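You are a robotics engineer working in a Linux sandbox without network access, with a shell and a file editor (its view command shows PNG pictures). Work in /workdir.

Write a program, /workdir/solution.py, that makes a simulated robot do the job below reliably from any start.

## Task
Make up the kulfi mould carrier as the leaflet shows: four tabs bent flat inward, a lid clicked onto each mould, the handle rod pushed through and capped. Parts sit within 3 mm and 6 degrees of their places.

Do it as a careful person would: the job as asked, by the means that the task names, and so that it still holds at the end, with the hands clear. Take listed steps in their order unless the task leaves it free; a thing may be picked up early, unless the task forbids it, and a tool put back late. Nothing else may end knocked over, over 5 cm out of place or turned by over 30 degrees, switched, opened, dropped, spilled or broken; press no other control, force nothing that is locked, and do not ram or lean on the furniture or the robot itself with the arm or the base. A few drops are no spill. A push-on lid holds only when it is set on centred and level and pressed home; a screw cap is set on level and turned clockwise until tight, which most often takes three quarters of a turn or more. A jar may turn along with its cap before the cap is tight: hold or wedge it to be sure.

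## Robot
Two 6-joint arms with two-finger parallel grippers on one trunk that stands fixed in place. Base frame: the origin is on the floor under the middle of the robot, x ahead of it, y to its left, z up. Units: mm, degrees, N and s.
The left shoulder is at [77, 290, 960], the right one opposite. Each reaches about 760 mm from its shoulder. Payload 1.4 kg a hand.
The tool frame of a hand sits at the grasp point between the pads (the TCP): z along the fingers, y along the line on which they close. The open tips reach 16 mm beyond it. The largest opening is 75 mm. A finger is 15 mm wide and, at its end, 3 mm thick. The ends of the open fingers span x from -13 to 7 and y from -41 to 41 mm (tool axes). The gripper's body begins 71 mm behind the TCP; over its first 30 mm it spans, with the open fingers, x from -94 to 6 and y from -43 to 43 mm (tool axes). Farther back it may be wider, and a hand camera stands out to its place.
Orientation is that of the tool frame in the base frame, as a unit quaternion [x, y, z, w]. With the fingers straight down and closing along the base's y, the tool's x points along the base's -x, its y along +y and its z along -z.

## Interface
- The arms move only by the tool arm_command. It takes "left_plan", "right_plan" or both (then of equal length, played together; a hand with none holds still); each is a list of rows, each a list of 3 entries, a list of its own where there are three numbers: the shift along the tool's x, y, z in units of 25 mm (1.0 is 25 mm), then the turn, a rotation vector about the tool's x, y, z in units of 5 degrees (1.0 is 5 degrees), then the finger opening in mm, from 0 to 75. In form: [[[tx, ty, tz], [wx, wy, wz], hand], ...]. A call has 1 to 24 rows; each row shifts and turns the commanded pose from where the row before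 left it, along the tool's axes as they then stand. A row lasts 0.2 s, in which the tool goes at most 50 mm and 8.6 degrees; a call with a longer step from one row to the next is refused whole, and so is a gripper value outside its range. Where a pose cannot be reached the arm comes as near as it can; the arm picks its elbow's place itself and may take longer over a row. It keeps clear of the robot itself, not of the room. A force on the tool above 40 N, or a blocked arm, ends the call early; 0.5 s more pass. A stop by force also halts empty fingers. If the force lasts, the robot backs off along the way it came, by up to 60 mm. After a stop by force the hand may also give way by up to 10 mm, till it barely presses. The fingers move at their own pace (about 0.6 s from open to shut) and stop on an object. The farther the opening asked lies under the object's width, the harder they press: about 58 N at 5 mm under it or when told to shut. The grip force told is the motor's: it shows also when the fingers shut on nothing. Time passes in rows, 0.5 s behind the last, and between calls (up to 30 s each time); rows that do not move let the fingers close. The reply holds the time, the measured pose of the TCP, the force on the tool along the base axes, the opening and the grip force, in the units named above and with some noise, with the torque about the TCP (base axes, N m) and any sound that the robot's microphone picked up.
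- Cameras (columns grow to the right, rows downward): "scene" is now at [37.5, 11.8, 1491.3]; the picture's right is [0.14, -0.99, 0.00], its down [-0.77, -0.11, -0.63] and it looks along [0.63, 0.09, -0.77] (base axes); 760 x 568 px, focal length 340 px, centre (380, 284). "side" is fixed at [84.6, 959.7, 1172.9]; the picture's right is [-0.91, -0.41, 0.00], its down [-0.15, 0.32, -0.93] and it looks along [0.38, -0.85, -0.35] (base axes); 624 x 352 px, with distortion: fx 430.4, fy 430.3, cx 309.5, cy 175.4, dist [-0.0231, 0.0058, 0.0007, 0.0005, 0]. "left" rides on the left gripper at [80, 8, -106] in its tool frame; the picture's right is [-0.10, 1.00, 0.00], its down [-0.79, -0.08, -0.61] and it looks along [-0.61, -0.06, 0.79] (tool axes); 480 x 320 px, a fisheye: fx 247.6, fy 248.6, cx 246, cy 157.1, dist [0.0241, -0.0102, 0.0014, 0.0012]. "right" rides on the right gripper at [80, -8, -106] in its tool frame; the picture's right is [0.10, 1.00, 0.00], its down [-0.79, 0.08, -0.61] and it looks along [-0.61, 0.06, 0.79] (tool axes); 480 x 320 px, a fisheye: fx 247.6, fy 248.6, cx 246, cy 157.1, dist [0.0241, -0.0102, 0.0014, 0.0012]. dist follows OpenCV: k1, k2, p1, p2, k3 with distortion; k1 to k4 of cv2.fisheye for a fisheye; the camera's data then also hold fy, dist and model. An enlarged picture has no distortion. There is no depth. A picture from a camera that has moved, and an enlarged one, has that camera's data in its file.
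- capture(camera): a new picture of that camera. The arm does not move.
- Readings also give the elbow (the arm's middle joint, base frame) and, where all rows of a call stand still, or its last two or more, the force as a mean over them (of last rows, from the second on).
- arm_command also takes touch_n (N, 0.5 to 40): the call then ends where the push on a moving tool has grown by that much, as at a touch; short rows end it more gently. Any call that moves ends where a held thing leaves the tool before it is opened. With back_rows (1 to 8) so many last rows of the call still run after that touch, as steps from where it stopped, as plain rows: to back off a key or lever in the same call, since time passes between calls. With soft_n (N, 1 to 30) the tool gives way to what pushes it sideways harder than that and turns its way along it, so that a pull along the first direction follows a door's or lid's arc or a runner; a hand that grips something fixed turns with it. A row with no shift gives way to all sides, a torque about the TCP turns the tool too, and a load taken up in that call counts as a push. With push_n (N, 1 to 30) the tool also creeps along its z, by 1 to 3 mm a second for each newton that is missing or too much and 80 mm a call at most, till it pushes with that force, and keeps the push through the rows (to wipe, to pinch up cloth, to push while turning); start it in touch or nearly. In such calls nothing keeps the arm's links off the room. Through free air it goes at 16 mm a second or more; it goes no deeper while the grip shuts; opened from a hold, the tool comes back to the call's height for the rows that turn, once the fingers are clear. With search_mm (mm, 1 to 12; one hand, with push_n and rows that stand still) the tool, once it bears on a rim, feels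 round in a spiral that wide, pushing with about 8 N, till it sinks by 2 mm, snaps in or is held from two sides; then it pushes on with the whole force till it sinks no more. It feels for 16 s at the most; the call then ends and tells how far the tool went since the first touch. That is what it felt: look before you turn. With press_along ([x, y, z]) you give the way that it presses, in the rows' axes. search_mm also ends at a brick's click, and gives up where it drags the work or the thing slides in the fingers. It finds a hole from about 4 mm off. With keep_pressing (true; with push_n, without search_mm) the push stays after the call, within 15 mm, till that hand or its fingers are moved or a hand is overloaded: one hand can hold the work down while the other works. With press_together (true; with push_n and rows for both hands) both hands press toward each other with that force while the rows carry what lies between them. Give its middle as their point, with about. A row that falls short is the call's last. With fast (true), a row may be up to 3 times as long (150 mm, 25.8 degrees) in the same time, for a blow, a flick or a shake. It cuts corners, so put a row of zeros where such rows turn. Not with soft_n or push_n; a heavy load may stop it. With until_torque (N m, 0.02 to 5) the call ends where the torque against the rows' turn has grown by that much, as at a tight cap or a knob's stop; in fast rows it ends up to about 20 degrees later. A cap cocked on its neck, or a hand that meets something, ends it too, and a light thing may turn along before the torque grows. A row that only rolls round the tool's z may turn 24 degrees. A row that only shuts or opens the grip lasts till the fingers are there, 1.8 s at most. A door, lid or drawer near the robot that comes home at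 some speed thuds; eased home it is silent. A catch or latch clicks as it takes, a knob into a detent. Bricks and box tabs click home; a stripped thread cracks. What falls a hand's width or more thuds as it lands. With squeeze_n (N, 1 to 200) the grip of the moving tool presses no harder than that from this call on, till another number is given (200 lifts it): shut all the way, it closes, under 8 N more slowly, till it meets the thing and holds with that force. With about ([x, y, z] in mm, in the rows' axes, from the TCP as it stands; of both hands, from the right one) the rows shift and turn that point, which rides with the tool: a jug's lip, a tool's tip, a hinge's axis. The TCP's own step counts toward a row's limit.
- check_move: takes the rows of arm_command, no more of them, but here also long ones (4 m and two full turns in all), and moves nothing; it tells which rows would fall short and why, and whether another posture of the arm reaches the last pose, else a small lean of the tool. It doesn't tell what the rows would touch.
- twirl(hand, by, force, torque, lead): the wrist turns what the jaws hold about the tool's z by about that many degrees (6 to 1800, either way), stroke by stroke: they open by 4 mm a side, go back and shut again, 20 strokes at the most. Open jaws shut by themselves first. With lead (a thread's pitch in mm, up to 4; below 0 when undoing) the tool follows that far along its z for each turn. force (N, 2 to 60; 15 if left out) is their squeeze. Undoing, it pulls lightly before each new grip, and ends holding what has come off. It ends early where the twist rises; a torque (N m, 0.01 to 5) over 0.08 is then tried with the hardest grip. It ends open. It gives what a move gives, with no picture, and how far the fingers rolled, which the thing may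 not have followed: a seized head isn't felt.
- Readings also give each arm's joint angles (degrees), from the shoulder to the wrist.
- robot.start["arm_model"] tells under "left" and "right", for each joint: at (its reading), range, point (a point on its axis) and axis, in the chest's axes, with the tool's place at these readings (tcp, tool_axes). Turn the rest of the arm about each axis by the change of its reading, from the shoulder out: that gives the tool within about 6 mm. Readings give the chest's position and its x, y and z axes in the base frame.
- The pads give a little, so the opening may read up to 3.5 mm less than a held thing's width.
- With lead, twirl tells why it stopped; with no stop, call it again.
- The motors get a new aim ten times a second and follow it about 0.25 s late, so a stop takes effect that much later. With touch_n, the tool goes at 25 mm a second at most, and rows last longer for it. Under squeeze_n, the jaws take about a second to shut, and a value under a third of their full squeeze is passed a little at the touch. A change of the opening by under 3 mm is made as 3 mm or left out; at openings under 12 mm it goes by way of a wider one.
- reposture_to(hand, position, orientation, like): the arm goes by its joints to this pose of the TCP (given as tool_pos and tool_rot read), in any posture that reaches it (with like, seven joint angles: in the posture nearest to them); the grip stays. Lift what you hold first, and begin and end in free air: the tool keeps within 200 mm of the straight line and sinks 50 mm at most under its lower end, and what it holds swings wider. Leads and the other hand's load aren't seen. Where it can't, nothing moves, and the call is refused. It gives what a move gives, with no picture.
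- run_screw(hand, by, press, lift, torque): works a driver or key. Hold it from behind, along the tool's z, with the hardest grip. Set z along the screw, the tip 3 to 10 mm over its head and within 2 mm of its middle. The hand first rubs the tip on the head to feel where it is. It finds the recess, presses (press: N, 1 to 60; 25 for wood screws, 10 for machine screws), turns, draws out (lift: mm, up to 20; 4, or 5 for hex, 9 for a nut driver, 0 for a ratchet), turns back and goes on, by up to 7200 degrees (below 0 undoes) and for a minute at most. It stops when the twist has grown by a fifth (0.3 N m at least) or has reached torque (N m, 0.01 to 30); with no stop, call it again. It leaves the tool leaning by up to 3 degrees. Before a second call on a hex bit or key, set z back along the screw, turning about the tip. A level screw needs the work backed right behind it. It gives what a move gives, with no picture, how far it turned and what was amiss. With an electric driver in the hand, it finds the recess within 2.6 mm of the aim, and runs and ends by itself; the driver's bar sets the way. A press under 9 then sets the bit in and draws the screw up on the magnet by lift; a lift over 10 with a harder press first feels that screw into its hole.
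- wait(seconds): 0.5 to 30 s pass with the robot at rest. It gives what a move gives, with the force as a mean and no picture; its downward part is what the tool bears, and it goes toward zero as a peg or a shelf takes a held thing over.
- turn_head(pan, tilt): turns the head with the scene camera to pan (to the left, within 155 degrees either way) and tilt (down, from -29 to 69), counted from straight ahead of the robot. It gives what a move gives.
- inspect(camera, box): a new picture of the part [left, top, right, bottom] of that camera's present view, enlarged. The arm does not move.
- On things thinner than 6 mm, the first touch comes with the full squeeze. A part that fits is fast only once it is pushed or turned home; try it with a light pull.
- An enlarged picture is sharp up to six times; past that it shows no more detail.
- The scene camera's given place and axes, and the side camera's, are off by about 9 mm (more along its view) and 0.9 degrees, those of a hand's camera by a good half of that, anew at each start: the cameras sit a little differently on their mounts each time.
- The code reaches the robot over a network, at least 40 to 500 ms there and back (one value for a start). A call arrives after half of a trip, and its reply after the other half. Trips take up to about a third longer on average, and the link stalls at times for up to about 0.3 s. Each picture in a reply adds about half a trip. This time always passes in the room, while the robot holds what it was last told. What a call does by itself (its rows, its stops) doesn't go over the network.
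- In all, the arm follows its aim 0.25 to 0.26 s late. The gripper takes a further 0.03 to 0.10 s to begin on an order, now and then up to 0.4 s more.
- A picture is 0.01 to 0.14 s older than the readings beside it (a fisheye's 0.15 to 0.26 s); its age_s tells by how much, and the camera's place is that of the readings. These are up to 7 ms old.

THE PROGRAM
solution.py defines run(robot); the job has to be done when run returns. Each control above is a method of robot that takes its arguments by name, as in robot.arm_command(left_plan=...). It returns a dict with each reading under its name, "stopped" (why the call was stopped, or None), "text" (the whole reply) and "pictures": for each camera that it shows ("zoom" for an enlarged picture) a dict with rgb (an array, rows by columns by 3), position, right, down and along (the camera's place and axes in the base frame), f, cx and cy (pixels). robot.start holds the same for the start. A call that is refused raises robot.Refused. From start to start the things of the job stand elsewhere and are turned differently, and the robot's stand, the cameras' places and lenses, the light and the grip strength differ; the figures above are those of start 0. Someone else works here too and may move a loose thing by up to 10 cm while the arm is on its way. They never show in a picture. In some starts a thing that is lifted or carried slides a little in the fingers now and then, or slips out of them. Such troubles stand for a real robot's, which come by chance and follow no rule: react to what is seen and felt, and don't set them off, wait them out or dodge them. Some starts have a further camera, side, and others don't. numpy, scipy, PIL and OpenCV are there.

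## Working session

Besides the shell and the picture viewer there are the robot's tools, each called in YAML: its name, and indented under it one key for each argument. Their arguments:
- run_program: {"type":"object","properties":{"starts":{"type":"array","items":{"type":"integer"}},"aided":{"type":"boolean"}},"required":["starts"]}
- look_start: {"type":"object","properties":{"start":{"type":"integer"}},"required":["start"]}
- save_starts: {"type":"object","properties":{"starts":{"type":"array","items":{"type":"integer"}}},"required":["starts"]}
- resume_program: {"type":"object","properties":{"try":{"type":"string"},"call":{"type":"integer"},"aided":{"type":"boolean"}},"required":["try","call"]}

Start 0 reads:
time: 0.0
left_tool_pos: [307.1, 128.7, 979.4]
left_tool_rot: [0.002, 1.0, -0.001, -0.001]
left_force: [-0.4, -0.5, -0.1]
left_ft_torque: [0.03, -0.01, -0.03]
left_width: 74.9
left_finger_force: 0.0
left_joint angles: [30.4, 14.4, 0.0, 88.5, 77.1, 89.9, 30.2]
left_elbow: [134.0, 257.0, 1216.1]
right_tool_pos: [265.8, -457.7, 976.8]
right_tool_rot: [0.001, 1.0, -0.006, -0.002]
right_force: [0.9, -0.5, 0.0]
right_ft_torque: [0.03, -0.02, 0.03]
right_width: 74.9
right_finger_force: 0.0
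right_joint angles: [-31.8, 4.9, 0.0, 100.2, 74.7, 90.7, -31.8]
right_elbow: [96.1, -322.0, 1222.9]
chest position: [0.0, 0.2, 960.1]
chest axes: [[1.0, -0.0004, 0.0], [0.0004, 1.0, 0.0], [0.0, 0.0, 1.0]]
head pan, tilt: [8.1, 50.7]
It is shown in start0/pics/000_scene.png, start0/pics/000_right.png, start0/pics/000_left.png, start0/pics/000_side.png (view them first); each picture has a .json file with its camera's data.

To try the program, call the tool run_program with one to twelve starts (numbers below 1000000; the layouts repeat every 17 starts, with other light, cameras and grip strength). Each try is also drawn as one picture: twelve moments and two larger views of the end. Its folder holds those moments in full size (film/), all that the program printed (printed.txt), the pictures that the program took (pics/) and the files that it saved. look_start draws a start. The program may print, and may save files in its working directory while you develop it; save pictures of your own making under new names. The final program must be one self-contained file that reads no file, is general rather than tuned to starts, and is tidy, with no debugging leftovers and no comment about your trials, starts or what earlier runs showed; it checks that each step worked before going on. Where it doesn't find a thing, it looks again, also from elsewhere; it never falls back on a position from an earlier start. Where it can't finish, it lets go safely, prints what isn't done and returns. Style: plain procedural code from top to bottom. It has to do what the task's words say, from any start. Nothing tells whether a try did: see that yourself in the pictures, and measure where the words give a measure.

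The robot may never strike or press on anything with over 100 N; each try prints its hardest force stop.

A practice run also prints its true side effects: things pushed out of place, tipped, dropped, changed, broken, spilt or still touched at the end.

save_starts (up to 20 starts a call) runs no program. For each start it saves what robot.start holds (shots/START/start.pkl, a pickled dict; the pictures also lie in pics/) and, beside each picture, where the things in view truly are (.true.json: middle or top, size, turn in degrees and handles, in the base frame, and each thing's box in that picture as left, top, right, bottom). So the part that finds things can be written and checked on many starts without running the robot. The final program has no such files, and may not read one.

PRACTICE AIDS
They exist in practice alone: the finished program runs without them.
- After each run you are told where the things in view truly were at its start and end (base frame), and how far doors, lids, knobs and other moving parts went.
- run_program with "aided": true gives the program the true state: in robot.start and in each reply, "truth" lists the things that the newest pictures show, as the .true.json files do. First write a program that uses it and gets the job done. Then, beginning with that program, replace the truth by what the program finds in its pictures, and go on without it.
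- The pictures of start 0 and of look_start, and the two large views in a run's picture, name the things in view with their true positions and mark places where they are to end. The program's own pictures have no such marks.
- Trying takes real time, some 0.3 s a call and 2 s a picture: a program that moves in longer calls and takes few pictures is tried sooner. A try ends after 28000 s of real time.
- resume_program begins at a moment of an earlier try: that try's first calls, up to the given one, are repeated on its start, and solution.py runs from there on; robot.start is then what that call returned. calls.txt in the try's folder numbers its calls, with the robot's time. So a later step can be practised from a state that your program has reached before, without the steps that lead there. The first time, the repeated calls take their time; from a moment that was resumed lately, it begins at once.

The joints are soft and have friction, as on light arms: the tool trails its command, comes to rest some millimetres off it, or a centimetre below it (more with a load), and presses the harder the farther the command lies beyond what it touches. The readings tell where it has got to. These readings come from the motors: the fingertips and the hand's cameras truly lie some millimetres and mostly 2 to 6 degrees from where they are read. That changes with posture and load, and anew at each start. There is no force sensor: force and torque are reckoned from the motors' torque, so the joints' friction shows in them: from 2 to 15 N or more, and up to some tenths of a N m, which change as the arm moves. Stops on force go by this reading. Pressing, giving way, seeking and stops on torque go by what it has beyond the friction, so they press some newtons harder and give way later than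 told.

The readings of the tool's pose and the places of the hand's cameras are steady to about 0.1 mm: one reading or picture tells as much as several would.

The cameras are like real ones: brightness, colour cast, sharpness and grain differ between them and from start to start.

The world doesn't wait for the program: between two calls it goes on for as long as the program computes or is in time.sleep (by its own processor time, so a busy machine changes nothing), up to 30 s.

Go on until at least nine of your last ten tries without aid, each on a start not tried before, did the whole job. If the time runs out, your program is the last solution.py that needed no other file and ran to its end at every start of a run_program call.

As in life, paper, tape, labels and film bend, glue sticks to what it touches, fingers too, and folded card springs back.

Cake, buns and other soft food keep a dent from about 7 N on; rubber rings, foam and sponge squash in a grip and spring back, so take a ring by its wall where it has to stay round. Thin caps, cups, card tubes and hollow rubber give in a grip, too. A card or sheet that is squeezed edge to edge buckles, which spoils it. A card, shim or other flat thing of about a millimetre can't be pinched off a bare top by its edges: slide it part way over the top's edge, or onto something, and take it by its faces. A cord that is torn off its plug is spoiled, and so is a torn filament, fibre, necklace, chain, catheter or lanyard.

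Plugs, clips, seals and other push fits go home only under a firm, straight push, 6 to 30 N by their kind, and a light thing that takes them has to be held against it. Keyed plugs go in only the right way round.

```bash
cd /workdir; ls -laR . | head -60; cat start0/pics/*.json; nproc; free -g; python3 -V; pip list 2>/dev/null
```

```text
.:
total 16
drwxr-xr-x  4 agent agent 4096 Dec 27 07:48 .
drwxr-xr-x 22 root  root  4096 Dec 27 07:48 ..
drwxr-xr-x  2 agent agent 4096 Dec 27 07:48 pics
drwxr-xr-x  3 agent agent 4096 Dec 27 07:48 start0

./pics:
total 8
drwxr-xr-x 2 agent agent 4096 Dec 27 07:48 .
drwxr-xr-x 4 agent agent 4096 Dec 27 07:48 ..

./start0:
total 12
drwxr-xr-x 3 agent agent 4096 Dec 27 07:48 .
drwxr-xr-x 4 agent agent 4096 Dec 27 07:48 ..
drwxr-xr-x 2 agent agent 4096 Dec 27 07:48 pics

./start0/pics:
total 1368
drwxr-xr-x 2 agent agent   4096 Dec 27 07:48 .
drwxr-xr-x 3 agent agent   4096 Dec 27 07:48 ..
-rw-r--r-- 1 agent agent    272 Jan  1  1970 000_left.json
-rw-r--r-- 1 agent agent 226781 Jan  1  1970 000_left.png
-rw-r--r-- 1 agent agent    273 Jan  1  1970 000_right.json
-rw-r--r-- 1 agent agent 199630 Jan  1  1970 000_right.png
-rw-r--r-- 1 agent agent    194 Jan  1  1970 000_scene.json
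-rw-r--r-- 1 agent agent 633314 Jan  1  1970 000_scene.png
-rw-r--r-- 1 agent agent    274 Jan  1  1970 000_side.json
-rw-r--r-- 1 agent agent 308385 Jan  1  1970 000_side.png
{"position": [227.4, 136.9, 1086.1], "right": [0.1013, 0.9949, -0.0013], "down": [0.7882, -0.0794, 0.6103], "along": [0.607, -0.0628, -0.7922], "f": 247.6, "cx": 246.0, "cy": 157.1, "fy": 248.6, "dist": [0.0241, -0.0102, 0.0014, 0.0012], "model": "fisheye", "age_s": 0.23}{"position": [186.1, -464.0, 1083.8], "right": [-0.0955, 0.9953, -0.011], "down": [0.7896, 0.0825, 0.6081], "along": [0.6062, 0.0494, -0.7938], "f": 247.6, "cx": 246.0, "cy": 157.1, "fy": 248.6, "dist": [0.0241, -0.0102, 0.0014, 0.0012], "model": "fisheye", "age_s": 0.189}{"position": [37.5, 11.8, 1491.3], "right": [0.1407, -0.9901, 0.0], "down": [-0.7664, -0.1089, -0.6331], "along": [0.6268, 0.0891, -0.7741], "f": 340.0, "cx": 380.0, "cy": 284.0, "age_s": 0.022}{"position": [84.6, 959.7, 1172.9], "right": [-0.9118, -0.4106, 0.0], "down": [-0.1457, 0.3235, -0.9349], "along": [0.3839, -0.8525, -0.3548], "f": 430.4, "cx": 309.5, "cy": 175.4, "fy": 430.3, "dist": [-0.0231, 0.0058, 0.0007, 0.0005, 0], "model": "radial", "age_s": 0.092}2
               total        used        free      shared  buff/cache   available
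Mem:               3           0           3           0           0           3
Swap:              0           0           0
Python 3.13.15
```

View /workdir/start0/pics/000_scene.png

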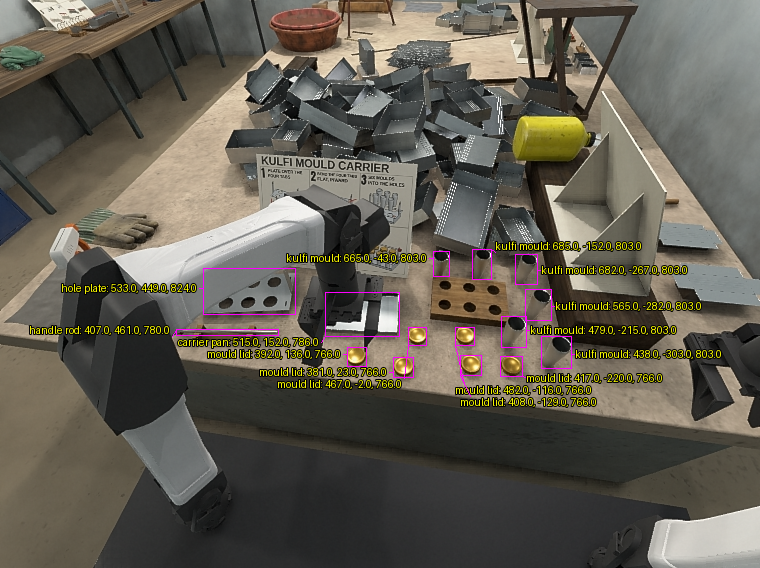

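View /workdir/start0/pics/000_right.png

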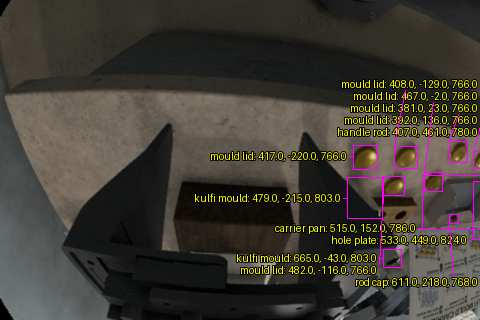

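View /workdir/start0/pics/000_left.png

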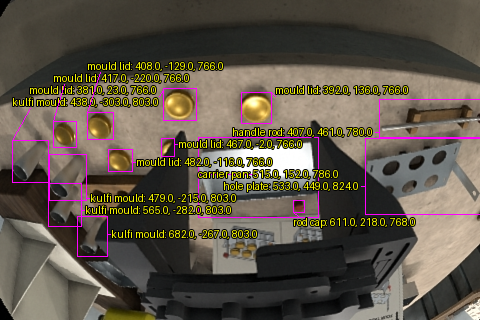

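View /workdir/start0/pics/000_side.png

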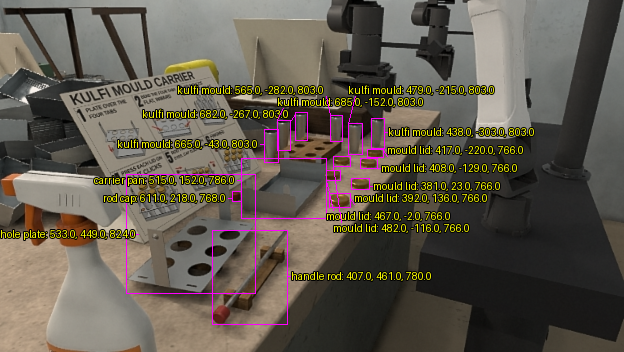

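save_starts:
  starts: [0,1,2,3,4,5,6,7,8,9,10,11,12,13,14,15,16]

```text
shots/0: start.pkl, pics/000_scene.true.json, pics/000_right.true.json, pics/000_left.true.json, pics/000_side.true.json
shots/1: start.pkl, pics/000_scene.true.json, pics/000_right.true.json, pics/000_left.true.json, pics/000_side.true.json
shots/2: start.pkl, pics/000_scene.true.json, pics/000_right.true.json, pics/000_left.true.json, pics/000_side.true.json
shots/3: start.pkl, pics/000_scene.true.json, pics/000_right.true.json, pics/000_left.true.json, pics/000_side.true.json
shots/4: start.pkl, pics/000_scene.true.json, pics/000_right.true.json, pics/000_left.true.json, pics/000_side.true.json
shots/5: start.pkl, pics/000_scene.true.json, pics/000_right.true.json, pics/000_left.true.json, pics/000_side.true.json
shots/6: start.pkl, pics/000_scene.true.json, pics/000_right.true.json, pics/000_left.true.json, pics/000_side.true.json
shots/7: start.pkl, pics/000_scene.true.json, pics/000_right.true.json, pics/000_left.true.json, pics/000_side.true.json
shots/8: start.pkl, pics/000_scene.true.json, pics/000_right.true.json, pics/000_left.true.json, pics/000_side.true.json
shots/9: start.pkl, pics/000_scene.true.json, pics/000_right.true.json, pics/000_left.true.json, pics/000_side.true.json
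shots/10: start.pkl, pics/000_scene.true.json, pics/000_right.true.json, pics/000_left.true.json, pics/000_side.true.json
shots/11: start.pkl, pics/000_scene.true.json, pics/000_right.true.json, pics/000_left.true.json, pics/000_side.true.json
shots/12: start.pkl, pics/000_scene.true.json, pics/000_right.true.json, pics/000_left.true.json, pics/000_side.true.json
shots/13: start.pkl, pics/000_scene.true.json, pics/000_right.true.json, pics/000_left.true.json, pics/000_side.true.json
shots/14: start.pkl, pics/000_scene.true.json, pics/000_right.true.json, pics/000_left.true.json, pics/000_side.true.json
shots/15: start.pkl, pics/000_scene.true.json, pics/000_right.true.json, pics/000_left.true.json, pics/000_side.true.json
shots/16: start.pkl, pics/000_scene.true.json, pics/000_right.true.json, pics/000_left.true.json, pics/000_side.true.json
```

```bash
cd /workdir; ls -R shots | head -40; cat shots/0/pics/*scene*.true.json; python3 -c "
import pickle
d=pickle.load(open('shots/0/start.pkl','rb'))
for k,v in d.items():
    if k=='pictures':
        for c,p in v.items(): print(c,{a:(b if a!='rgb' else b.shape) for a,b in p.items()})
    else: print(k,repr(v))
"; python3 -c "import cv2,scipy,numpy,PIL;print(cv2.__version__,scipy.__version__,numpy.__version__,PIL.__version__)"; python3 -c "import matplotlib"; python3 -c "import sklearn"; python3 -c "import torch"; which gcc g++
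```

```text
shots:
0
1
10
11
12
13
14
15
16
2
3
4
5
6
7
8
9

shots/0:
pics
start.pkl

shots/0/pics:
000_left.json
000_left.png
000_left.true.json
000_right.json
000_right.png
000_right.true.json
000_scene.json
000_scene.png
000_scene.true.json
000_side.json
000_side.png
000_side.true.json

shots/1:
pics
start.pkl
{"time_s": 0.0, "things": [{"name": "carrier pan", "centre": [515.0, 152.0, 786.0], "size": [202.0, 122.0, 53.0], "yaw": -85.0, "tilt": 0, "foot_top_z": [760.0, 813.0], "box": [325, 292, 399, 336]}, {"name": "hole plate", "centre": [533.0, 449.0, 824.0], "size": [224.0, 124.0, 97.0], "yaw": -80.0, "tilt": 0, "foot_top_z": [776.0, 873.0], "box": [203, 268, 295, 314]}, {"name": "kulfi mould", "centre": [665.0, -43.0, 803.0], "size": [40.0, 40.0, 87.0], "yaw": -152.0, "tilt": 0, "foot_top_z": [760.0, 847.0], "box": [433, 251, 449, 276]}, {"name": "kulfi mould", "centre": [682.0, -267.0, 803.0], "size": [40.0, 40.0, 87.0], "yaw": 155.0, "tilt": 0, "foot_top_z": [760.0, 847.0], "box": [515, 254, 537, 284]}, {"name": "kulfi mould", "centre": [685.0, -152.0, 803.0], "size": [40.0, 40.0, 87.0], "yaw": 31.0, "tilt": 0, "foot_top_z": [760.0, 847.0], "box": [472, 249, 491, 279]}, {"name": "kulfi mould", "centre": [479.0, -215.0, 803.0], "size": [40.0, 40.0, 87.0], "yaw": 88.0, "tilt": 0, "foot_top_z": [760.0, 847.0], "box": [501, 316, 526, 347]}, {"name": "kulfi mould", "centre": [565.0, -282.0, 803.0], "size": [40.0, 40.0, 87.0], "yaw": 5.0, "tilt": 0, "foot_top_z": [760.0, 847.0], "box": [525, 289, 551, 320]}, {"name": "kulfi mould", "centre": [438.0, -303.0, 803.0], "size": [40.0, 40.0, 87.0], "yaw": 137.0, "tilt": 0, "foot_top_z": [760.0, 847.0], "box": [541, 336, 571, 368]}, {"name": "handle rod", "centre": [407.0, 461.0, 780.0], "size": [20.0, 20.0, 254.0], "yaw": -173.0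, "tilt": 90, "foot_top_z": [768.0, 791.0], "box": [176, 329, 278, 335]}, {"name": "mould lid", "centre": [392.0, 136.0, 766.0], "size": [46.0, 46.0, 12.0], "yaw": -150.0, "tilt": 0, "foot_top_z": [760.0, 772.0], "box": [347, 347, 366, 366]}, {"name": "mould lid", "centre": [381.0, 23.0, 766.0], "size": [46.0, 46.0, 12.0], "yaw": 64.0, "tilt": 0, "foot_top_z": [760.0, 772.0], "box": [393, 357, 413, 377]}, {"name": "mould lid", "centre": [417.0, -220.0, 766.0], "size": [46.0, 46.0, 12.0], "yaw": -94.0, "tilt": 0, "foot_top_z": [760.0, 772.0], "box": [500, 356, 522, 376]}, {"name": "mould lid", "centre": [467.0, -2.0, 766.0], "size": [46.0, 46.0, 12.0], "yaw": -176.0, "tilt": 0, "foot_top_z": [760.0, 772.0], "box": [408, 327, 426, 345]}, {"name": "mould lid", "centre": [482.0, -116.0, 766.0], "size": [46.0, 46.0, 12.0], "yaw": -93.0, "tilt": 0, "foot_top_z": [760.0, 772.0], "box": [455, 327, 474, 345]}, {"name": "mould lid", "centre": [408.0, -129.0, 766.0], "size": [46.0, 46.0, 12.0], "yaw": -166.0, "tilt": 0, "foot_top_z": [760.0, 772.0], "box": [460, 355, 481, 375]}, {"name": "rod cap", "centre": [611.0, 218.0, 768.0], "size": [20.0, 20.0, 16.0], "yaw": 0.0, "tilt": 0, "foot_top_z": [760.0, 776.0]}]}stopped None
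text 'time: 0.0\nleft_tool_pos: [307.1, 128.7, 979.4]\nleft_tool_rot: [0.002, 1.0, -0.001, -0.001]\nleft_force: [-0.4, -0.5, -0.1]\nleft_ft_torque: [0.03, -0.01, -0.03]\nleft_width: 74.9\nleft_finger_force: 0.0\nleft_joint angles: [30.4, 14.4, 0.0, 88.5, 77.1, 89.9, 30.2]\nleft_elbow: [134.0, 257.0, 1216.1]\nright_tool_pos: [265.8, -457.7, 976.8]\nright_tool_rot: [0.001, 1.0, -0.006, -0.002]\nright_force: [0.9, -0.5, 0.0]\nright_ft_torque: [0.03, -0.02, 0.03]\nright_width: 74.9\nright_finger_force: 0.0\nright_joint angles: [-31.8, 4.9, 0.0, 100.2, 74.7, 90.7, -31.8]\nright_elbow: [96.1, -322.0, 1222.9]\nchest position: [0.0, 0.2, 960.1]\nchest axes: [[1.0, -0.0004, 0.0], [0.0004, 1.0, 0.0], [0.0, 0.0, 1.0]]\nhead pan, tilt: [8.1, 50.7]'
time 0.0
left_tool_pos [307.1, 128.7, 979.4]
left_tool_rot [0.002, 1.0, -0.001, -0.001]
left_force [-0.4, -0.5, -0.1]
left_ft_torque [0.03, -0.01, -0.03]
left_width 74.9
left_finger_force 0.0
left_joint angles [30.4, 14.4, 0.0, 88.5, 77.1, 89.9, 30.2]
left_elbow [134.0, 257.0, 1216.1]
right_tool_pos [265.8, -457.7, 976.8]
right_tool_rot [0.001, 1.0, -0.006, -0.002]
right_force [0.9, -0.5, 0.0]
right_ft_torque [0.03, -0.02, 0.03]
right_width 74.9
right_finger_force 0.0
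right_joint angles [-31.8, 4.9, 0.0, 100.2, 74.7, 90.7, -31.8]
right_elbow [96.1, -322.0, 1222.9]
chest position [0.0, 0.2, 960.1]
chest axes [[1.0, -0.0004, 0.0], [0.0004, 1.0, 0.0], [0.0, 0.0, 1.0]]
head pan, tilt [8.1, 50.7]
scene {'position': array([  37.5,   11.8, 1491.3]), 'right': array([ 0.1407, -0.9901,  0.    ]), 'down': array([-0.7664, -0.1089, -0.6331]), 'along': array([ 0.6268,  0.0891, -0.7741]), 'f': 340.0, 'cx': 380.0, 'cy': 284.0, 'age_s': 0.022, 'rgb': (568, 760, 3)}
right {'position': array([ 186.1, -464. , 1083.8]), 'right': array([-0.0955,  0.9953, -0.011 ]), 'down': array([0.7896, 0.0825, 0.6081]), 'along': array([ 0.6062,  0.0494, -0.7938]), 'f': 247.6, 'cx': 246.0, 'cy': 157.1, 'fy': 248.6, 'dist': array([ 0.0241, -0.0102,  0.0014,  0.0012]), 'model': 'fisheye', 'age_s': 0.189, 'rgb': (320, 480, 3)}
left {'position': array([ 227.4,  136.9, 1086.1]), 'right': array([ 0.1013,  0.9949, -0.0013]), 'down': array([ 0.7882, -0.0794,  0.6103]), 'along': array([ 0.607 , -0.0628, -0.7922]), 'f': 247.6, 'cx': 246.0, 'cy': 157.1, 'fy': 248.6, 'dist': array([ 0.0241, -0.0102,  0.0014,  0.0012]), 'model': 'fisheye', 'age_s': 0.23, 'rgb': (320, 480, 3)}
side {'position': array([  84.6,  959.7, 1172.9]), 'right': array([-0.9118, -0.4106,  0.    ]), 'down': array([-0.1457,  0.3235, -0.9349]), 'along': array([ 0.3839, -0.8525, -0.3548]), 'f': 430.4, 'cx': 309.5, 'cy': 175.4, 'fy': 430.3, 'dist': array([-0.0231,  0.0058,  0.0007,  0.0005,  0.    ]), 'model': 'radial', 'age_s': 0.092, 'rgb': (352, 624, 3)}
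arm_model {'left': {'at': [30.4, 14.41, 0.0, 88.48, 77.14, 89.86, 30.23], 'range': [[-148.0, 173.0], [-88.0, 118.0], [0.0, 0.0], [2.0, 175.0], [-88.0, 88.0], [2.0, 178.0], [-118.0, 118.0]], 'point': [[60.0, 300.0, -40.9], [77.2, 289.9, 0.0], [77.2, 289.9, 0.0], [133.9, 256.6, 255.7], [351.4, 129.0, 259.5], [385.5, 109.1, 185.5], [351.4, 129.0, 150.2]], 'axis': [[0.0, 0.0, -1.0], [0.506, 0.8625, 0.0], [0.0, 0.0, 0.0], [0.506, 0.8625, 0.0], [0.506, 0.8625, 0.0], [0.8625, -0.506, -0.0004], [0.0016, 0.0019, 1.0]], 'slides': [False, False, False, False, False, False, False], 'tcp': [307.2, 128.9, 19.3], 'tool_axes': [[-1.0, 0.003, 0.0016], [0.003, 1.0, -0.0019], [-0.0016, -0.0019, -1.0]]}, 'right': {'at': [-31.84, 4.86, 0.0, 100.24, 74.68, 90.68, -31.77], 'range': [[-148.0, 173.0], [-88.0, 118.0], [0.0, 0.0], [2.0, 175.0], [-88.0, 88.0], [2.0, 178.0], [-118.0, 118.0]], 'point': [[60.0, -300.0, -40.9], [77.0, -310.5, 0.0], [77.0, -310.5, 0.0], [96.0, -322.3, 263.0], [310.3, -455.4, 257.1], [344.0, -476.4, 183.3], [310.4, -456.0, 147.8]], 'axis': [[0.0, 0.0, 1.0], [0.5275, 0.8496, 0.0], [0.0, 0.0, 0.0], [0.5275, 0.8496, 0.0], [0.5275, 0.8496, 0.0], [-0.8495, 0.5275, -0.0038], [-0.003, -0.012, -0.9999]], 'slides': [False, False, False, False, False, False, False], 'tcp': [266.0, -457.5, 17.0], 'tool_axes': [[-1.0, 0.0013, 0.003], [0.0013, 0.9999, -0.012], [-0.003, -0.012, -0.9999]]}}
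4.12.0 1.16.1 2.3.5 12.3.0Traceback (most recent call last):
  File "<string>", line 1, in <module>
    import matplotlib
ModuleNotFoundError: No module named 'matplotlib'
Traceback (most recent call last):
  File "<string>", line 1, in <module>
    import sklearn
ModuleNotFoundError: No module named 'sklearn'
Traceback (most recent call last):
  File "<string>", line 1, in <module>
    import torch
ModuleNotFoundError: No module named 'torch'
which: no gcc in (/usr/local/sbin:/usr/local/bin:/usr/sbin:/usr/bin:/sbin:/bin)
which: no g++ in (/usr/local/sbin:/usr/local/bin:/usr/sbin:/usr/bin:/sbin:/bin)
```

```bash
cd /workdir; mkdir -p dev; cat > dev/mont.py <<'E'
import sys
from PIL import Image, ImageDraw
def mont(files,out,cols=2,scale=1.0,crop=None):
    ims=[Image.open(f).convert('RGB') for f in files]
    if crop: ims=[i.crop(crop) for i in ims]
    ims=[i.resize((int(i.width*scale),int(i.height*scale)),Image.LANCZOS) for i in ims]
    w=max(i.width for i in ims);h=max(i.height for i in ims)
    rows=(len(ims)+cols-1)//cols
    M=Image.new('RGB',(w*cols,h*rows))
    for k,i in enumerate(ims):
        ImageDraw.Draw(i).text((3,3),files[k][-28:],fill=(255,255,0))
        M.paste(i,((k%cols)*w,(k//cols)*h))
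    M.save(out)
if __name__=='__main__':
    mont(sys.argv[4:],sys.argv[1],int(sys.argv[2]),float(sys.argv[3]))
E
python3 -c "
import sys; sys.path.insert(0,'dev')
from mont import mont
mont([f'shots/{i}/pics/000_scene.png' for i in range(1,7)],'dev/a.png',2,1.0,(0,100,760,460))
mont([f'shots/{i}/pics/000_scene.png' for i in range(7,17)],'dev/b.png',2,1.0,(0,130,760,440))
"
python3 - <<'E'
import json,glob,pickle
for s in range(17):
    T={}
    for f in glob.glob(f'shots/{s}/pics/*.true.json'):
        for t in json.load(open(f))['things']:
            T[(t['name'],tuple(t['centre']))]=t
    d=pickle.load(open(f'shots/{s}/start.pkl','rb'))
    print(s,list(d['pictures']),d['chest position'],d['left_tool_pos'],d['right_tool_pos'],d['head pan, tilt'],d['pictures']['scene']['f'],d['pictures']['left']['f'])
    for n in ['carrier pan','hole plate','handle rod','rod cap']:
        for k,t in T.items():
            if k[0]==n: print('   ',n,t['centre'],t['size'],t['yaw'],t['tilt'],t['foot_top_z'])
    for n in ['kulfi mould','mould lid']:
        print('   ',n,[tuple(map(int,k[1][:2])) for k in T if k[0]==n],{tuple(t['size']) for k,t in T.items() if k[0]==n})
    print('   others',{k[0] for k in T}-{'carrier pan','hole plate','handle rod','rod cap','kulfi mould','mould lid'})
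E
```

```text
0 ['scene', 'right', 'left', 'side'] [0.0, 0.2, 960.1] [307.1, 128.7, 979.4] [265.8, -457.7, 976.8] [8.1, 50.7] 340.0 247.6
    carrier pan [515.0, 152.0, 786.0] [202.0, 122.0, 53.0] -85.0 0 [760.0, 813.0]
    hole plate [533.0, 449.0, 824.0] [224.0, 124.0, 97.0] -80.0 0 [776.0, 873.0]
    handle rod [407.0, 461.0, 780.0] [20.0, 20.0, 254.0] -173.0 90 [768.0, 791.0]
    rod cap [611.0, 218.0, 768.0] [20.0, 20.0, 16.0] 0.0 0 [760.0, 776.0]
    kulfi mould [(665, -43), (682, -267), (685, -152), (479, -215), (565, -282), (438, -303)] {(40.0, 40.0, 87.0)}
    mould lid [(392, 136), (381, 23), (417, -220), (467, -2), (482, -116), (408, -129)] {(46.0, 46.0, 12.0)}
   others set()
1 ['scene', 'right', 'left', 'side'] [-0.0, 0.1, 960.0] [284.7, 174.1, 1015.8] [308.6, -123.8, 979.1] [16.0, 59.4] 336.1 247.6
    carrier pan [464.0, 198.0, 786.0] [202.0, 122.0, 53.0] -89.0 0 [760.0, 813.0]
    hole plate [488.0, 478.0, 824.0] [224.0, 124.0, 97.0] -90.0 0 [776.0, 873.0]
    handle rod [343.0, 455.0, 780.0] [20.0, 20.0, 254.0] -169.0 90 [768.0, 791.0]
    rod cap [450.0, 332.0, 768.0] [20.0, 20.0, 16.0] 33.0 0 [760.0, 776.0]
    kulfi mould [(532, 49), (526, -250), (641, 4), (344, 194), (634, -71), (603, -223)] {(40.0, 40.0, 87.0)}
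    mould lid [(332, -222), (332, -58), (343, -139), (339, 66), (422, 42), (421, -162)] {(46.0, 46.0, 12.0)}
   others set()
2 ['scene', 'right', 'left', 'side'] [-0.1, 0.0, 960.0] [321.7, 229.1, 980.1] [297.7, -399.4, 977.8] [13.9, 57.5] 352.8 247.6
    carrier pan [471.0, 180.0, 786.0] [202.0, 122.0, 53.0] 14.0 0 [760.0, 813.0]
    hole plate [549.0, 458.0, 819.0] [224.0, 124.0, 97.0] 92.0 6 [760.0, 879.0]
    handle rod [414.0, 539.0, 780.0] [20.0, 20.0, 254.0] 178.0 90 [768.0, 791.0]
    rod cap [480.0, 538.0, 768.0] [20.0, 20.0, 16.0] 12.0 0 [760.0, 776.0]
    kulfi mould [(485, -185), (672, -184), (692, 63), (578, -197), (691, -9), (553, -87)] {(40.0, 40.0, 87.0)}
    mould lid [(461, 306), (481, -28), (348, -23), (376, 51), (387, -185), (399, -102)] {(46.0, 46.0, 12.0)}
   others set()
3 ['scene', 'right', 'left', 'side'] [0.1, 0.0, 960.0] [310.0, 243.8, 979.0] [294.2, -413.4, 1017.5] [15.6, 58.9] 373.0 247.6
    carrier pan [526.0, 191.0, 786.0] [202.0, 122.0, 53.0] -100.0 0 [760.0, 813.0]
    hole plate [561.0, 518.0, 822.0] [224.0, 124.0, 97.0] 88.0 7 [760.0, 884.0]
    handle rod [432.0, 458.0, 780.0] [20.0, 20.0, 254.0] 174.0 90 [768.0, 791.0]
    rod cap [356.0, 529.0, 768.0] [20.0, 20.0, 16.0] -49.0 0 [760.0, 776.0]
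    kulfi mould [(533, 44), (685, -182), (495, -239), (373, 147), (604, 41), (694, -98)] {(40.0, 40.0, 87.0)}
    mould lid [(390, 66), (379, -86), (384, -183), (392, -13), (467, -77), (473, -167)] {(46.0, 46.0, 12.0)}
   others set()
4 ['scene', 'right', 'left', 'side'] [-0.1, 0.0, 959.9] [266.4, 58.7, 980.5] [309.5, -241.9, 1020.4] [2.8, 56.2] 344.8 247.6
    carrier pan [500.0, 47.0, 786.0] [202.0, 122.0, 53.0] 94.0 0 [760.0, 813.0]
    hole plate [528.0, 375.0, 824.0] [224.0, 124.0, 97.0] -100.0 0 [776.0, 873.0]
    handle rod [404.0, 321.0, 780.0] [20.0, 20.0, 254.0] -177.0 90 [768.0, 791.0]
    rod cap [388.0, 79.0, 768.0] [20.0, 20.0, 16.0] 145.0 0 [760.0, 776.0]
    kulfi mould [(685, -301), (618, -84), (689, -202), (553, -163), (630, -394), (390, -242)] {(40.0, 40.0, 87.0)}
    mould lid [(466, -227), (405, -123), (416, -330), (479, -139), (380, -35), (467, -402)] {(46.0, 46.0, 12.0)}
   others set()
5 ['scene', 'right', 'left', 'side'] [-0.1, -0.1, 960.0] [279.0, 182.6, 1001.9] [286.3, -424.5, 979.2] [7.4, 54.6] 285.1 247.6
    carrier pan [454.0, 237.0, 786.0] [202.0, 122.0, 53.0] -179.0 0 [760.0, 813.0]
    hole plate [544.0, 580.0, 824.0] [224.0, 124.0, 97.0] -96.0 0 [776.0, 873.0]
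    handle rod [384.0, 495.0, 780.0] [20.0, 20.0, 254.0] -172.0 90 [768.0, 791.0]
    rod cap [602.0, 301.0, 768.0] [20.0, 20.0, 16.0] 22.0 0 [760.0, 776.0]
    kulfi mould [(586, 110), (699, -56), (691, 57), (475, 124), (588, -159), (395, -219)] {(40.0, 40.0, 87.0)}
    mould lid [(395, 55), (395, -23), (377, -93), (468, 27), (352, 125), (451, -140)] {(46.0, 46.0, 12.0)}
   others set()
6 ['scene', 'right', 'left', 'side'] [-0.0, 0.0, 959.9] [262.8, 74.4, 981.4] [257.9, -470.1, 980.0] [5.2, 59.4] 311.5 247.6
    carrier pan [479.0, 187.0, 786.0] [202.0, 122.0, 53.0] 174.0 0 [760.0, 813.0]
    hole plate [569.0, 512.0, 820.0] [224.0, 124.0, 97.0] 92.0 6 [760.0, 880.0]
    handle rod [432.0, 429.0, 780.0] [20.0, 20.0, 254.0] 161.0 90 [768.0, 791.0]
    rod cap [463.0, 38.0, 768.0] [20.0, 20.0, 16.0] 178.0 0 [760.0, 776.0]
    kulfi mould [(694, -48), (685, -208), (681, -147), (520, 48), (389, -279), (646, -267)] {(40.0, 40.0, 87.0)}
    mould lid [(380, 3), (379, -150), (461, -276), (451, -16), (454, -112), (472, -203)] {(46.0, 46.0, 12.0)}
   others set()
7 ['scene', 'right', 'left', 'side'] [0.1, 0.0, 960.1] [303.5, 136.9, 1020.9] [264.7, -455.8, 1012.4] [9.0, 53.6] 295.6 247.6
    carrier pan [508.0, 155.0, 786.0] [202.0, 122.0, 53.0] -80.0 0 [760.0, 813.0]
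    hole plate [566.0, 542.0, 819.0] [224.0, 124.0, 97.0] 88.0 5 [760.0, 878.0]
    handle rod [439.0, 469.0, 780.0] [20.0, 20.0, 254.0] -176.0 90 [768.0, 791.0]
    rod cap [564.0, 326.0, 768.0] [20.0, 20.0, 16.0] -40.0 0 [760.0, 776.0]
    kulfi mould [(691, -129), (495, -205), (666, -215), (634, 0), (616, -289), (617, -124)] {(40.0, 40.0, 87.0)}
    mould lid [(370, -31), (391, -123), (423, -246), (457, -20), (376, 73), (527, -287)] {(46.0, 46.0, 12.0)}
   others set()
8 ['scene', 'right', 'left', 'side'] [-0.0, -0.2, 960.1] [289.9, 165.8, 980.3] [276.6, -440.8, 976.2] [21.2, 47.3] 288.6 247.6
    carrier pan [533.0, 205.0, 786.0] [202.0, 122.0, 53.0] 92.0 0 [760.0, 813.0]
    hole plate [537.0, 450.0, 824.0] [224.0, 124.0, 97.0] -91.0 0 [776.0, 873.0]
    handle rod [409.0, 522.0, 780.0] [20.0, 20.0, 254.0] 178.0 90 [768.0, 791.0]
    rod cap [413.0, 215.0, 768.0] [20.0, 20.0, 16.0] -26.0 0 [760.0, 776.0]
    kulfi mould [(502, -20), (689, 54), (678, -17), (488, -94), (690, -128), (505, -180)] {(40.0, 40.0, 87.0)}
    mould lid [(403, -224), (392, 88), (414, -29), (471, 55), (398, 339), (608, -184)] {(46.0, 46.0, 12.0)}
   others set()
9 ['scene', 'right', 'left', 'side'] [0.1, -0.1, 960.0] [310.8, 244.1, 980.1] [292.3, -417.8, 977.1] [0.7, 55.6] 298.7 247.6
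    carrier pan [530.0, 240.0, 786.0] [202.0, 122.0, 53.0] -89.0 0 [760.0, 813.0]
    hole plate [534.0, 596.0, 821.0] [224.0, 124.0, 97.0] -89.0 6 [760.0, 881.0]
    handle rod [416.0, 495.0, 780.0] [20.0, 20.0, 254.0] 171.0 90 [768.0, 791.0]
    rod cap [433.0, 273.0, 768.0] [20.0, 20.0, 16.0] 55.0 0 [760.0, 776.0]
    kulfi mould [(412, 136), (600, 88), (627, -161), (474, -104), (693, 87), (687, -28)] {(40.0, 40.0, 87.0)}
    mould lid [(353, 66), (465, 54), (366, -12), (427, -219), (442, -39), (558, -169)] {(46.0, 46.0, 12.0)}
   others set()
10 ['scene', 'right', 'left', 'side'] [-0.0, 0.1, 959.8] [319.6, 232.6, 979.1] [282.4, -434.1, 1008.6] [18.9, 63.6] 330.7 247.6
    carrier pan [515.0, 200.0, 786.0] [202.0, 122.0, 53.0] -90.0 0 [760.0, 813.0]
    hole plate [534.0, 464.0, 824.0] [224.0, 124.0, 97.0] -81.0 7 [760.0, 887.0]
    handle rod [414.0, 507.0, 780.0] [20.0, 20.0, 254.0] -179.0 90 [768.0, 791.0]
    rod cap [359.0, 373.0, 768.0] [20.0, 20.0, 16.0] -179.0 0 [760.0, 776.0]
    kulfi mould [(387, 135), (473, -193), (468, 9), (688, -68), (596, -226), (681, 26)] {(40.0, 40.0, 87.0)}
    mould lid [(383, 53), (380, -124), (400, -205), (576, 59), (693, -149), (461, -103)] {(46.0, 46.0, 12.0)}
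   others set()
11 ['scene', 'right', 'left', 'side'] [0.2, 0.1, 960.0] [322.1, 227.8, 979.8] [277.5, -437.3, 977.0] [5.2, 61.0] 344.0 247.6
    carrier pan [533.0, 183.0, 786.0] [202.0, 122.0, 53.0] 85.0 0 [760.0, 813.0]
    hole plate [561.0, 440.0, 824.0] [224.0, 124.0, 97.0] -90.0 0 [776.0, 873.0]
    handle rod [444.0, 437.0, 780.0] [20.0, 20.0, 254.0] -173.0 90 [768.0, 791.0]
    rod cap [410.0, 258.0, 768.0] [20.0, 20.0, 16.0] -117.0 0 [760.0, 776.0]
    kulfi mould [(694, -108), (477, -136), (639, -295), (488, 20), (686, -218), (550, -267)] {(40.0, 40.0, 87.0)}
    mould lid [(403, 163), (405, 85), (362, -229), (403, -33), (463, -235), (384, -146)] {(46.0, 46.0, 12.0)}
   others set()
12 ['scene', 'right', 'left', 'side'] [-0.2, 0.1, 960.0] [291.5, 162.7, 980.3] [273.4, -446.8, 1019.3] [9.9, 57.4] 386.4 247.6
    carrier pan [535.0, 235.0, 786.0] [202.0, 122.0, 53.0] 100.0 0 [760.0, 813.0]
    hole plate [538.0, 511.0, 819.0] [224.0, 124.0, 97.0] 83.0 5 [760.0, 878.0]
    handle rod [392.0, 436.0, 780.0] [20.0, 20.0, 254.0] -169.0 90 [768.0, 791.0]
    rod cap [381.0, 180.0, 768.0] [20.0, 20.0, 16.0] -54.0 0 [760.0, 776.0]
    kulfi mould [(692, -101), (506, -272), (686, -225), (404, 118), (553, -188), (406, -314)] {(40.0, 40.0, 87.0)}
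    mould lid [(354, 33), (446, -101), (402, -218), (464, 33), (572, 24), (479, -174)] {(46.0, 46.0, 12.0)}
   others set()
13 ['scene', 'right', 'left', 'side'] [0.2, -0.1, 959.9] [298.5, 257.1, 1033.3] [293.7, -410.5, 976.8] [15.9, 59.0] 334.0 247.6
    carrier pan [495.0, 205.0, 786.0] [202.0, 122.0, 53.0] -92.0 0 [760.0, 813.0]
    hole plate [549.0, 505.0, 824.0] [224.0, 124.0, 97.0] 90.0 0 [776.0, 873.0]
    handle rod [416.0, 464.0, 780.0] [20.0, 20.0, 254.0] 180.0 90 [768.0, 791.0]
    rod cap [352.0, 522.0, 768.0] [20.0, 20.0, 16.0] -102.0 0 [760.0, 776.0]
    kulfi mould [(376, 194), (669, -54), (600, 68), (381, 126), (591, -226), (673, -224)] {(40.0, 40.0, 87.0)}
    mould lid [(416, -121), (465, -208), (404, 2), (360, 298), (711, 81), (390, -220)] {(46.0, 46.0, 12.0)}
   others set()
14 ['scene', 'right', 'left', 'side'] [-0.0, 0.1, 959.9] [313.7, 237.6, 979.5] [301.3, -395.4, 977.0] [17.6, 60.3] 369.7 247.6
    carrier pan [508.0, 211.0, 786.0] [202.0, 122.0, 53.0] -95.0 0 [760.0, 813.0]
    hole plate [493.0, 506.0, 824.0] [224.0, 124.0, 97.0] -88.0 0 [776.0, 873.0]
    handle rod [373.0, 397.0, 780.0] [20.0, 20.0, 254.0] -168.0 90 [768.0, 791.0]
    rod cap [361.0, 640.0, 768.0] [20.0, 20.0, 16.0] 67.0 0 [760.0, 776.0]
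    kulfi mould [(514, -253), (651, -49), (492, 58), (585, 46), (503, -75), (633, -129)] {(40.0, 40.0, 87.0)}
    mould lid [(340, 85), (386, 207), (336, -172), (361, -1), (412, -91), (417, -190)] {(46.0, 46.0, 12.0)}
   others set()
15 ['scene', 'right', 'left', 'side'] [-0.1, 0.1, 960.0] [296.7, 151.8, 1013.0] [282.5, -429.4, 980.3] [8.8, 57.7] 332.9 247.6
    carrier pan [537.0, 260.0, 786.0] [202.0, 122.0, 53.0] -105.0 0 [760.0, 813.0]
    hole plate [526.0, 510.0, 824.0] [224.0, 124.0, 97.0] -92.0 0 [776.0, 873.0]
    handle rod [420.0, 566.0, 780.0] [20.0, 20.0, 254.0] 177.0 90 [768.0, 791.0]
    rod cap [391.0, 238.0, 768.0] [20.0, 20.0, 16.0] -5.0 0 [760.0, 776.0]
    kulfi mould [(610, 98), (691, -170), (459, -199), (522, 103), (595, -182), (504, -128)] {(40.0, 40.0, 87.0)}
    mould lid [(366, 74), (401, -39), (413, -113), (446, 61), (469, -34), (388, -202)] {(46.0, 46.0, 12.0)}
   others set()
16 ['scene', 'right', 'left', 'side'] [0.0, 0.0, 959.9] [310.8, 120.0, 979.5] [294.8, -157.1, 979.2] [1.3, 55.4] 357.2 247.6
    carrier pan [537.0, 57.0, 786.0] [202.0, 122.0, 53.0] -90.0 0 [760.0, 813.0]
    hole plate [555.0, 330.0, 824.0] [224.0, 124.0, 97.0] -90.0 0 [776.0, 873.0]
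    handle rod [438.0, 363.0, 780.0] [20.0, 20.0, 254.0] 171.0 90 [768.0, 791.0]
    rod cap [362.0, 337.0, 768.0] [20.0, 20.0, 16.0] 128.0 0 [760.0, 776.0]
    kulfi mould [(689, -279), (494, -386), (472, -108), (564, -93), (695, -138), (398, -411)] {(40.0, 40.0, 87.0)}
    mould lid [(388, -138), (386, -218), (392, -329), (401, 56), (481, -220), (479, -286)] {(46.0, 46.0, 12.0)}
   others set()
```

View /workdir/dev/a.png

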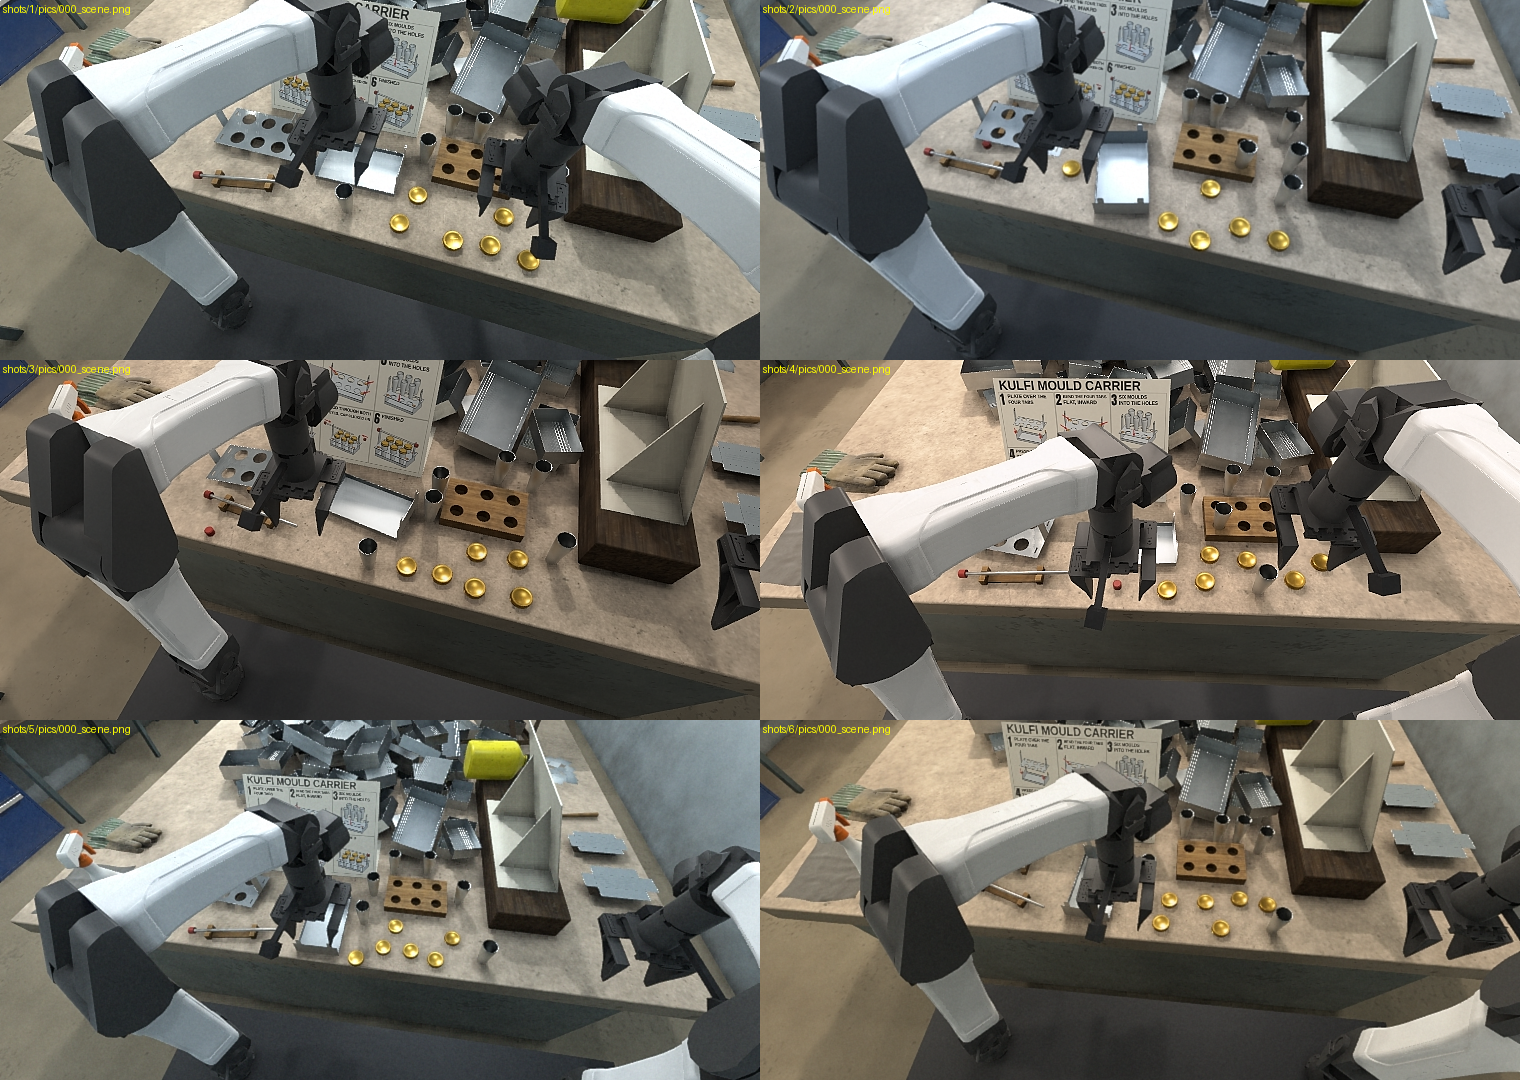

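```bash
cd /workdir; cat > solution.py <<'E'
import numpy as np, pickle, json
from scipy.spatial.transform import Rotation as Rot
from PIL import Image

def run(robot):
    s=robot.start
    print(s.keys())
    print(json.dumps(s.get('truth')))
    p=np.array(s['left_tool_pos']); R=Rot.from_quat(s['left_tool_rot']).as_matrix()
    tgt=np.array([150,560,1080.])
    d=R.T@(tgt-p)/25/14
    r=robot.arm_command(left_plan=[[list(d),[0,0,0],75]]*14)
    print(r['text']); print(r.keys(), list(r['pictures']))
    r=robot.capture(camera='scene')
    print(r['text'])
    print(json.dumps(r.get('truth')))
    for box in ([250,145,430,280],[255,165,345,230],[335,165,425,230],[255,215,345,280],[335,215,425,280],[190,240,310,330],[305,265,425,355],[165,290,285,380],[420,240,540,330],[385,310,485,385]):
        r=robot.inspect(camera='scene',box=box)
        z=r['pictures']['zoom']
        print(r['text'], {k:(v if k!='rgb' else v.shape) for k,v in z.items()})
    for box in ([120,170,300,330],[230,130,350,230],[50,60,260,250]):
        r=robot.inspect(camera='side',box=box)
    print(dir(robot))
E
```

```text
(no output)
```

run_program:
  starts: [0]
  aided: true

```text
start 0: the program ran to its end; ended at 7 s after 15 calls; force stops 0; side effects: none; picture: runs/002_start0/film.png
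truly, at the start (base frame, mm): carrier pan middle [515.0, 152.0, 786.0], turned -85.0 degrees; hole plate middle [533.0, 449.0, 824.0], turned -80.0 degrees; kulfi mould middle [665.0, -43.0, 803.0], turned -152.0 degrees; kulfi mould middle [682.0, -267.0, 803.0], turned 155.0 degrees; kulfi mould middle [685.0, -152.0, 803.0], turned 31.0 degrees; kulfi mould middle [479.0, -215.0, 803.0], turned 88.0 degrees; kulfi mould middle [565.0, -282.0, 803.0], turned 5.0 degrees; kulfi mould middle [438.0, -303.0, 803.0], turned 137.0 degrees; handle rod middle [407.0, 461.0, 780.0], turned -173.0 degrees; mould lid middle [392.0, 136.0, 766.0], turned -150.0 degrees; mould lid middle [381.0, 23.0, 766.0], turned 64.0 degrees; mould lid middle [417.0, -220.0, 766.0], turned -94.0 degrees; mould lid middle [467.0, -2.0, 766.0], turned -176.0 degrees; mould lid middle [482.0, -116.0, 766.0], turned -93.0 degrees; mould lid middle [408.0, -129.0, 766.0], turned -166.0 degrees; rod cap middle [611.0, 218.0, 768.0], turned 0.0 degrees
truly, at the end (base frame, mm): carrier pan middle [515.0, 152.0, 786.0], turned -85.0 degrees; hole plate middle [533.0, 449.0, 824.0], turned -80.0 degrees; kulfi mould middle [665.0, -43.0, 803.0], turned -152.0 degrees; kulfi mould middle [682.0, -267.0, 803.0], turned 155.0 degrees; kulfi mould middle [685.0, -152.0, 803.0], turned 31.0 degrees; kulfi mould middle [479.0, -215.0, 803.0], turned 88.0 degrees; kulfi mould middle [565.0, -282.0, 803.0], turned 5.0 degrees; kulfi mould middle [438.0, -303.0, 803.0], turned 137.0 degrees; handle rod middle [407.0, 461.0, 780.0], turned -173.0 degrees; mould lid middle [392.0, 136.0, 766.0], turned -150.0 degrees; mould lid middle [381.0, 23.0, 766.0], turned 64.0 degrees; mould lid middle [417.0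, -220.0, 766.0], turned -94.0 degrees; mould lid middle [467.0, -2.0, 766.0], turned -176.0 degrees; mould lid middle [482.0, -116.0, 766.0], turned -93.0 degrees; mould lid middle [408.0, -129.0, 766.0], turned -166.0 degrees; rod cap middle [611.0, 218.0, 768.0], turned 0.0 degrees
491.3]), 'right': array([ 0.1411, -0.99  ,  0.    ]), 'down': array([-0.7664, -0.1092, -0.6331]), 'along': array([ 0.6267,  0.0893, -0.7741]), 'f': 2870.8, 'cx': 1055.6, 'cy': 592.2, 'age_s': 0.043, 'rgb': (568, 760, 3)}
8.44 times; it has an f, cx and cy of its own {'position': array([  37.5,   11.9, 1491.3]), 'right': array([ 0.1411, -0.99  ,  0.    ]), 'down': array([-0.7664, -0.1092, -0.6331]), 'along': array([ 0.6267,  0.0893, -0.7741]), 'f': 2870.8, 'cx': 380.0, 'cy': 592.2, 'age_s': 0.018, 'rgb': (568, 760, 3)}
6.31 times; it has an f, cx and cy of its own {'position': array([  37.5,   11.9, 1491.3]), 'right': array([ 0.1411, -0.99  ,  0.    ]), 'down': array([-0.7664, -0.1092, -0.6331]), 'along': array([ 0.6267,  0.0893, -0.7741]), 'f': 2145.6, 'cx': 1200.4, 'cy': 277.7, 'age_s': 0.023, 'rgb': (568, 760, 3)}
6.31 times; it has an f, cx and cy of its own {'position': array([  37.5,   11.9, 1491.3]), 'right': array([ 0.1411, -0.99  ,  0.    ]), 'down': array([-0.7664, -0.1092, -0.6331]), 'along': array([ 0.6267,  0.0893, -0.7741]), 'f': 2145.6, 'cx': 474.7, 'cy': 119.9, 'age_s': 0.032, 'rgb': (568, 760, 3)}
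6.31 times; it has an f, cx and cy of its own {'position': array([  37.5,   11.9, 1491.3]), 'right': array([ 0.1411, -0.99  ,  0.    ]), 'down': array([-0.7664, -0.1092, -0.6331]), 'along': array([ 0.6267,  0.0893, -0.7741]), 'f': 2145.6, 'cx': 1358.2, 'cy': -37.9, 'age_s': 0.037, 'rgb': (568, 760, 3)}
6.31 times; it has an f, cx and cy of its own {'position': array([  37.5,   11.9, 1491.3]), 'right': array([ 0.1411, -0.99  ,  0.    ]), 'down': array([-0.7664, -0.1092, -0.6331]), 'along': array([ 0.6267,  0.0893, -0.7741]), 'f': 2145.6, 'cx': -251.1, 'cy': 277.7, 'age_s': 0.046, 'rgb': (568, 760, 3)}
7.57 times; it has an f, cx and cy of its own {'position': array([  37.5,   11.9, 1491.3]), 'right': array([ 0.1411, -0.99  ,  0.    ]), 'down': array([-0.7664, -0.1092, -0.6331]), 'along': array([ 0.6267,  0.0893, -0.7741]), 'f': 2574.7, 'cx': -36.5, 'cy': -196.9, 'age_s': 0.028, 'rgb': (568, 760, 3)}
['Refused', '__class__', '__delattr__', '__dict__', '__dir__', '__doc__', '__eq__', '__firstlineno__', '__format__', '__ge__', '__getattr__', '__getattribute__', '__getstate__', '__gt__', '__hash__', '__init__', '__init_subclass__', '__le__', '__lt__', '__module__', '__ne__', '__new__', '__reduce__', '__reduce_ex__', '__repr__', '__setattr__', '__sizeof__', '__static_attributes__', '__str__', '__subclasshook__', '__weakref__', '_answer', '_n', 'start']
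```

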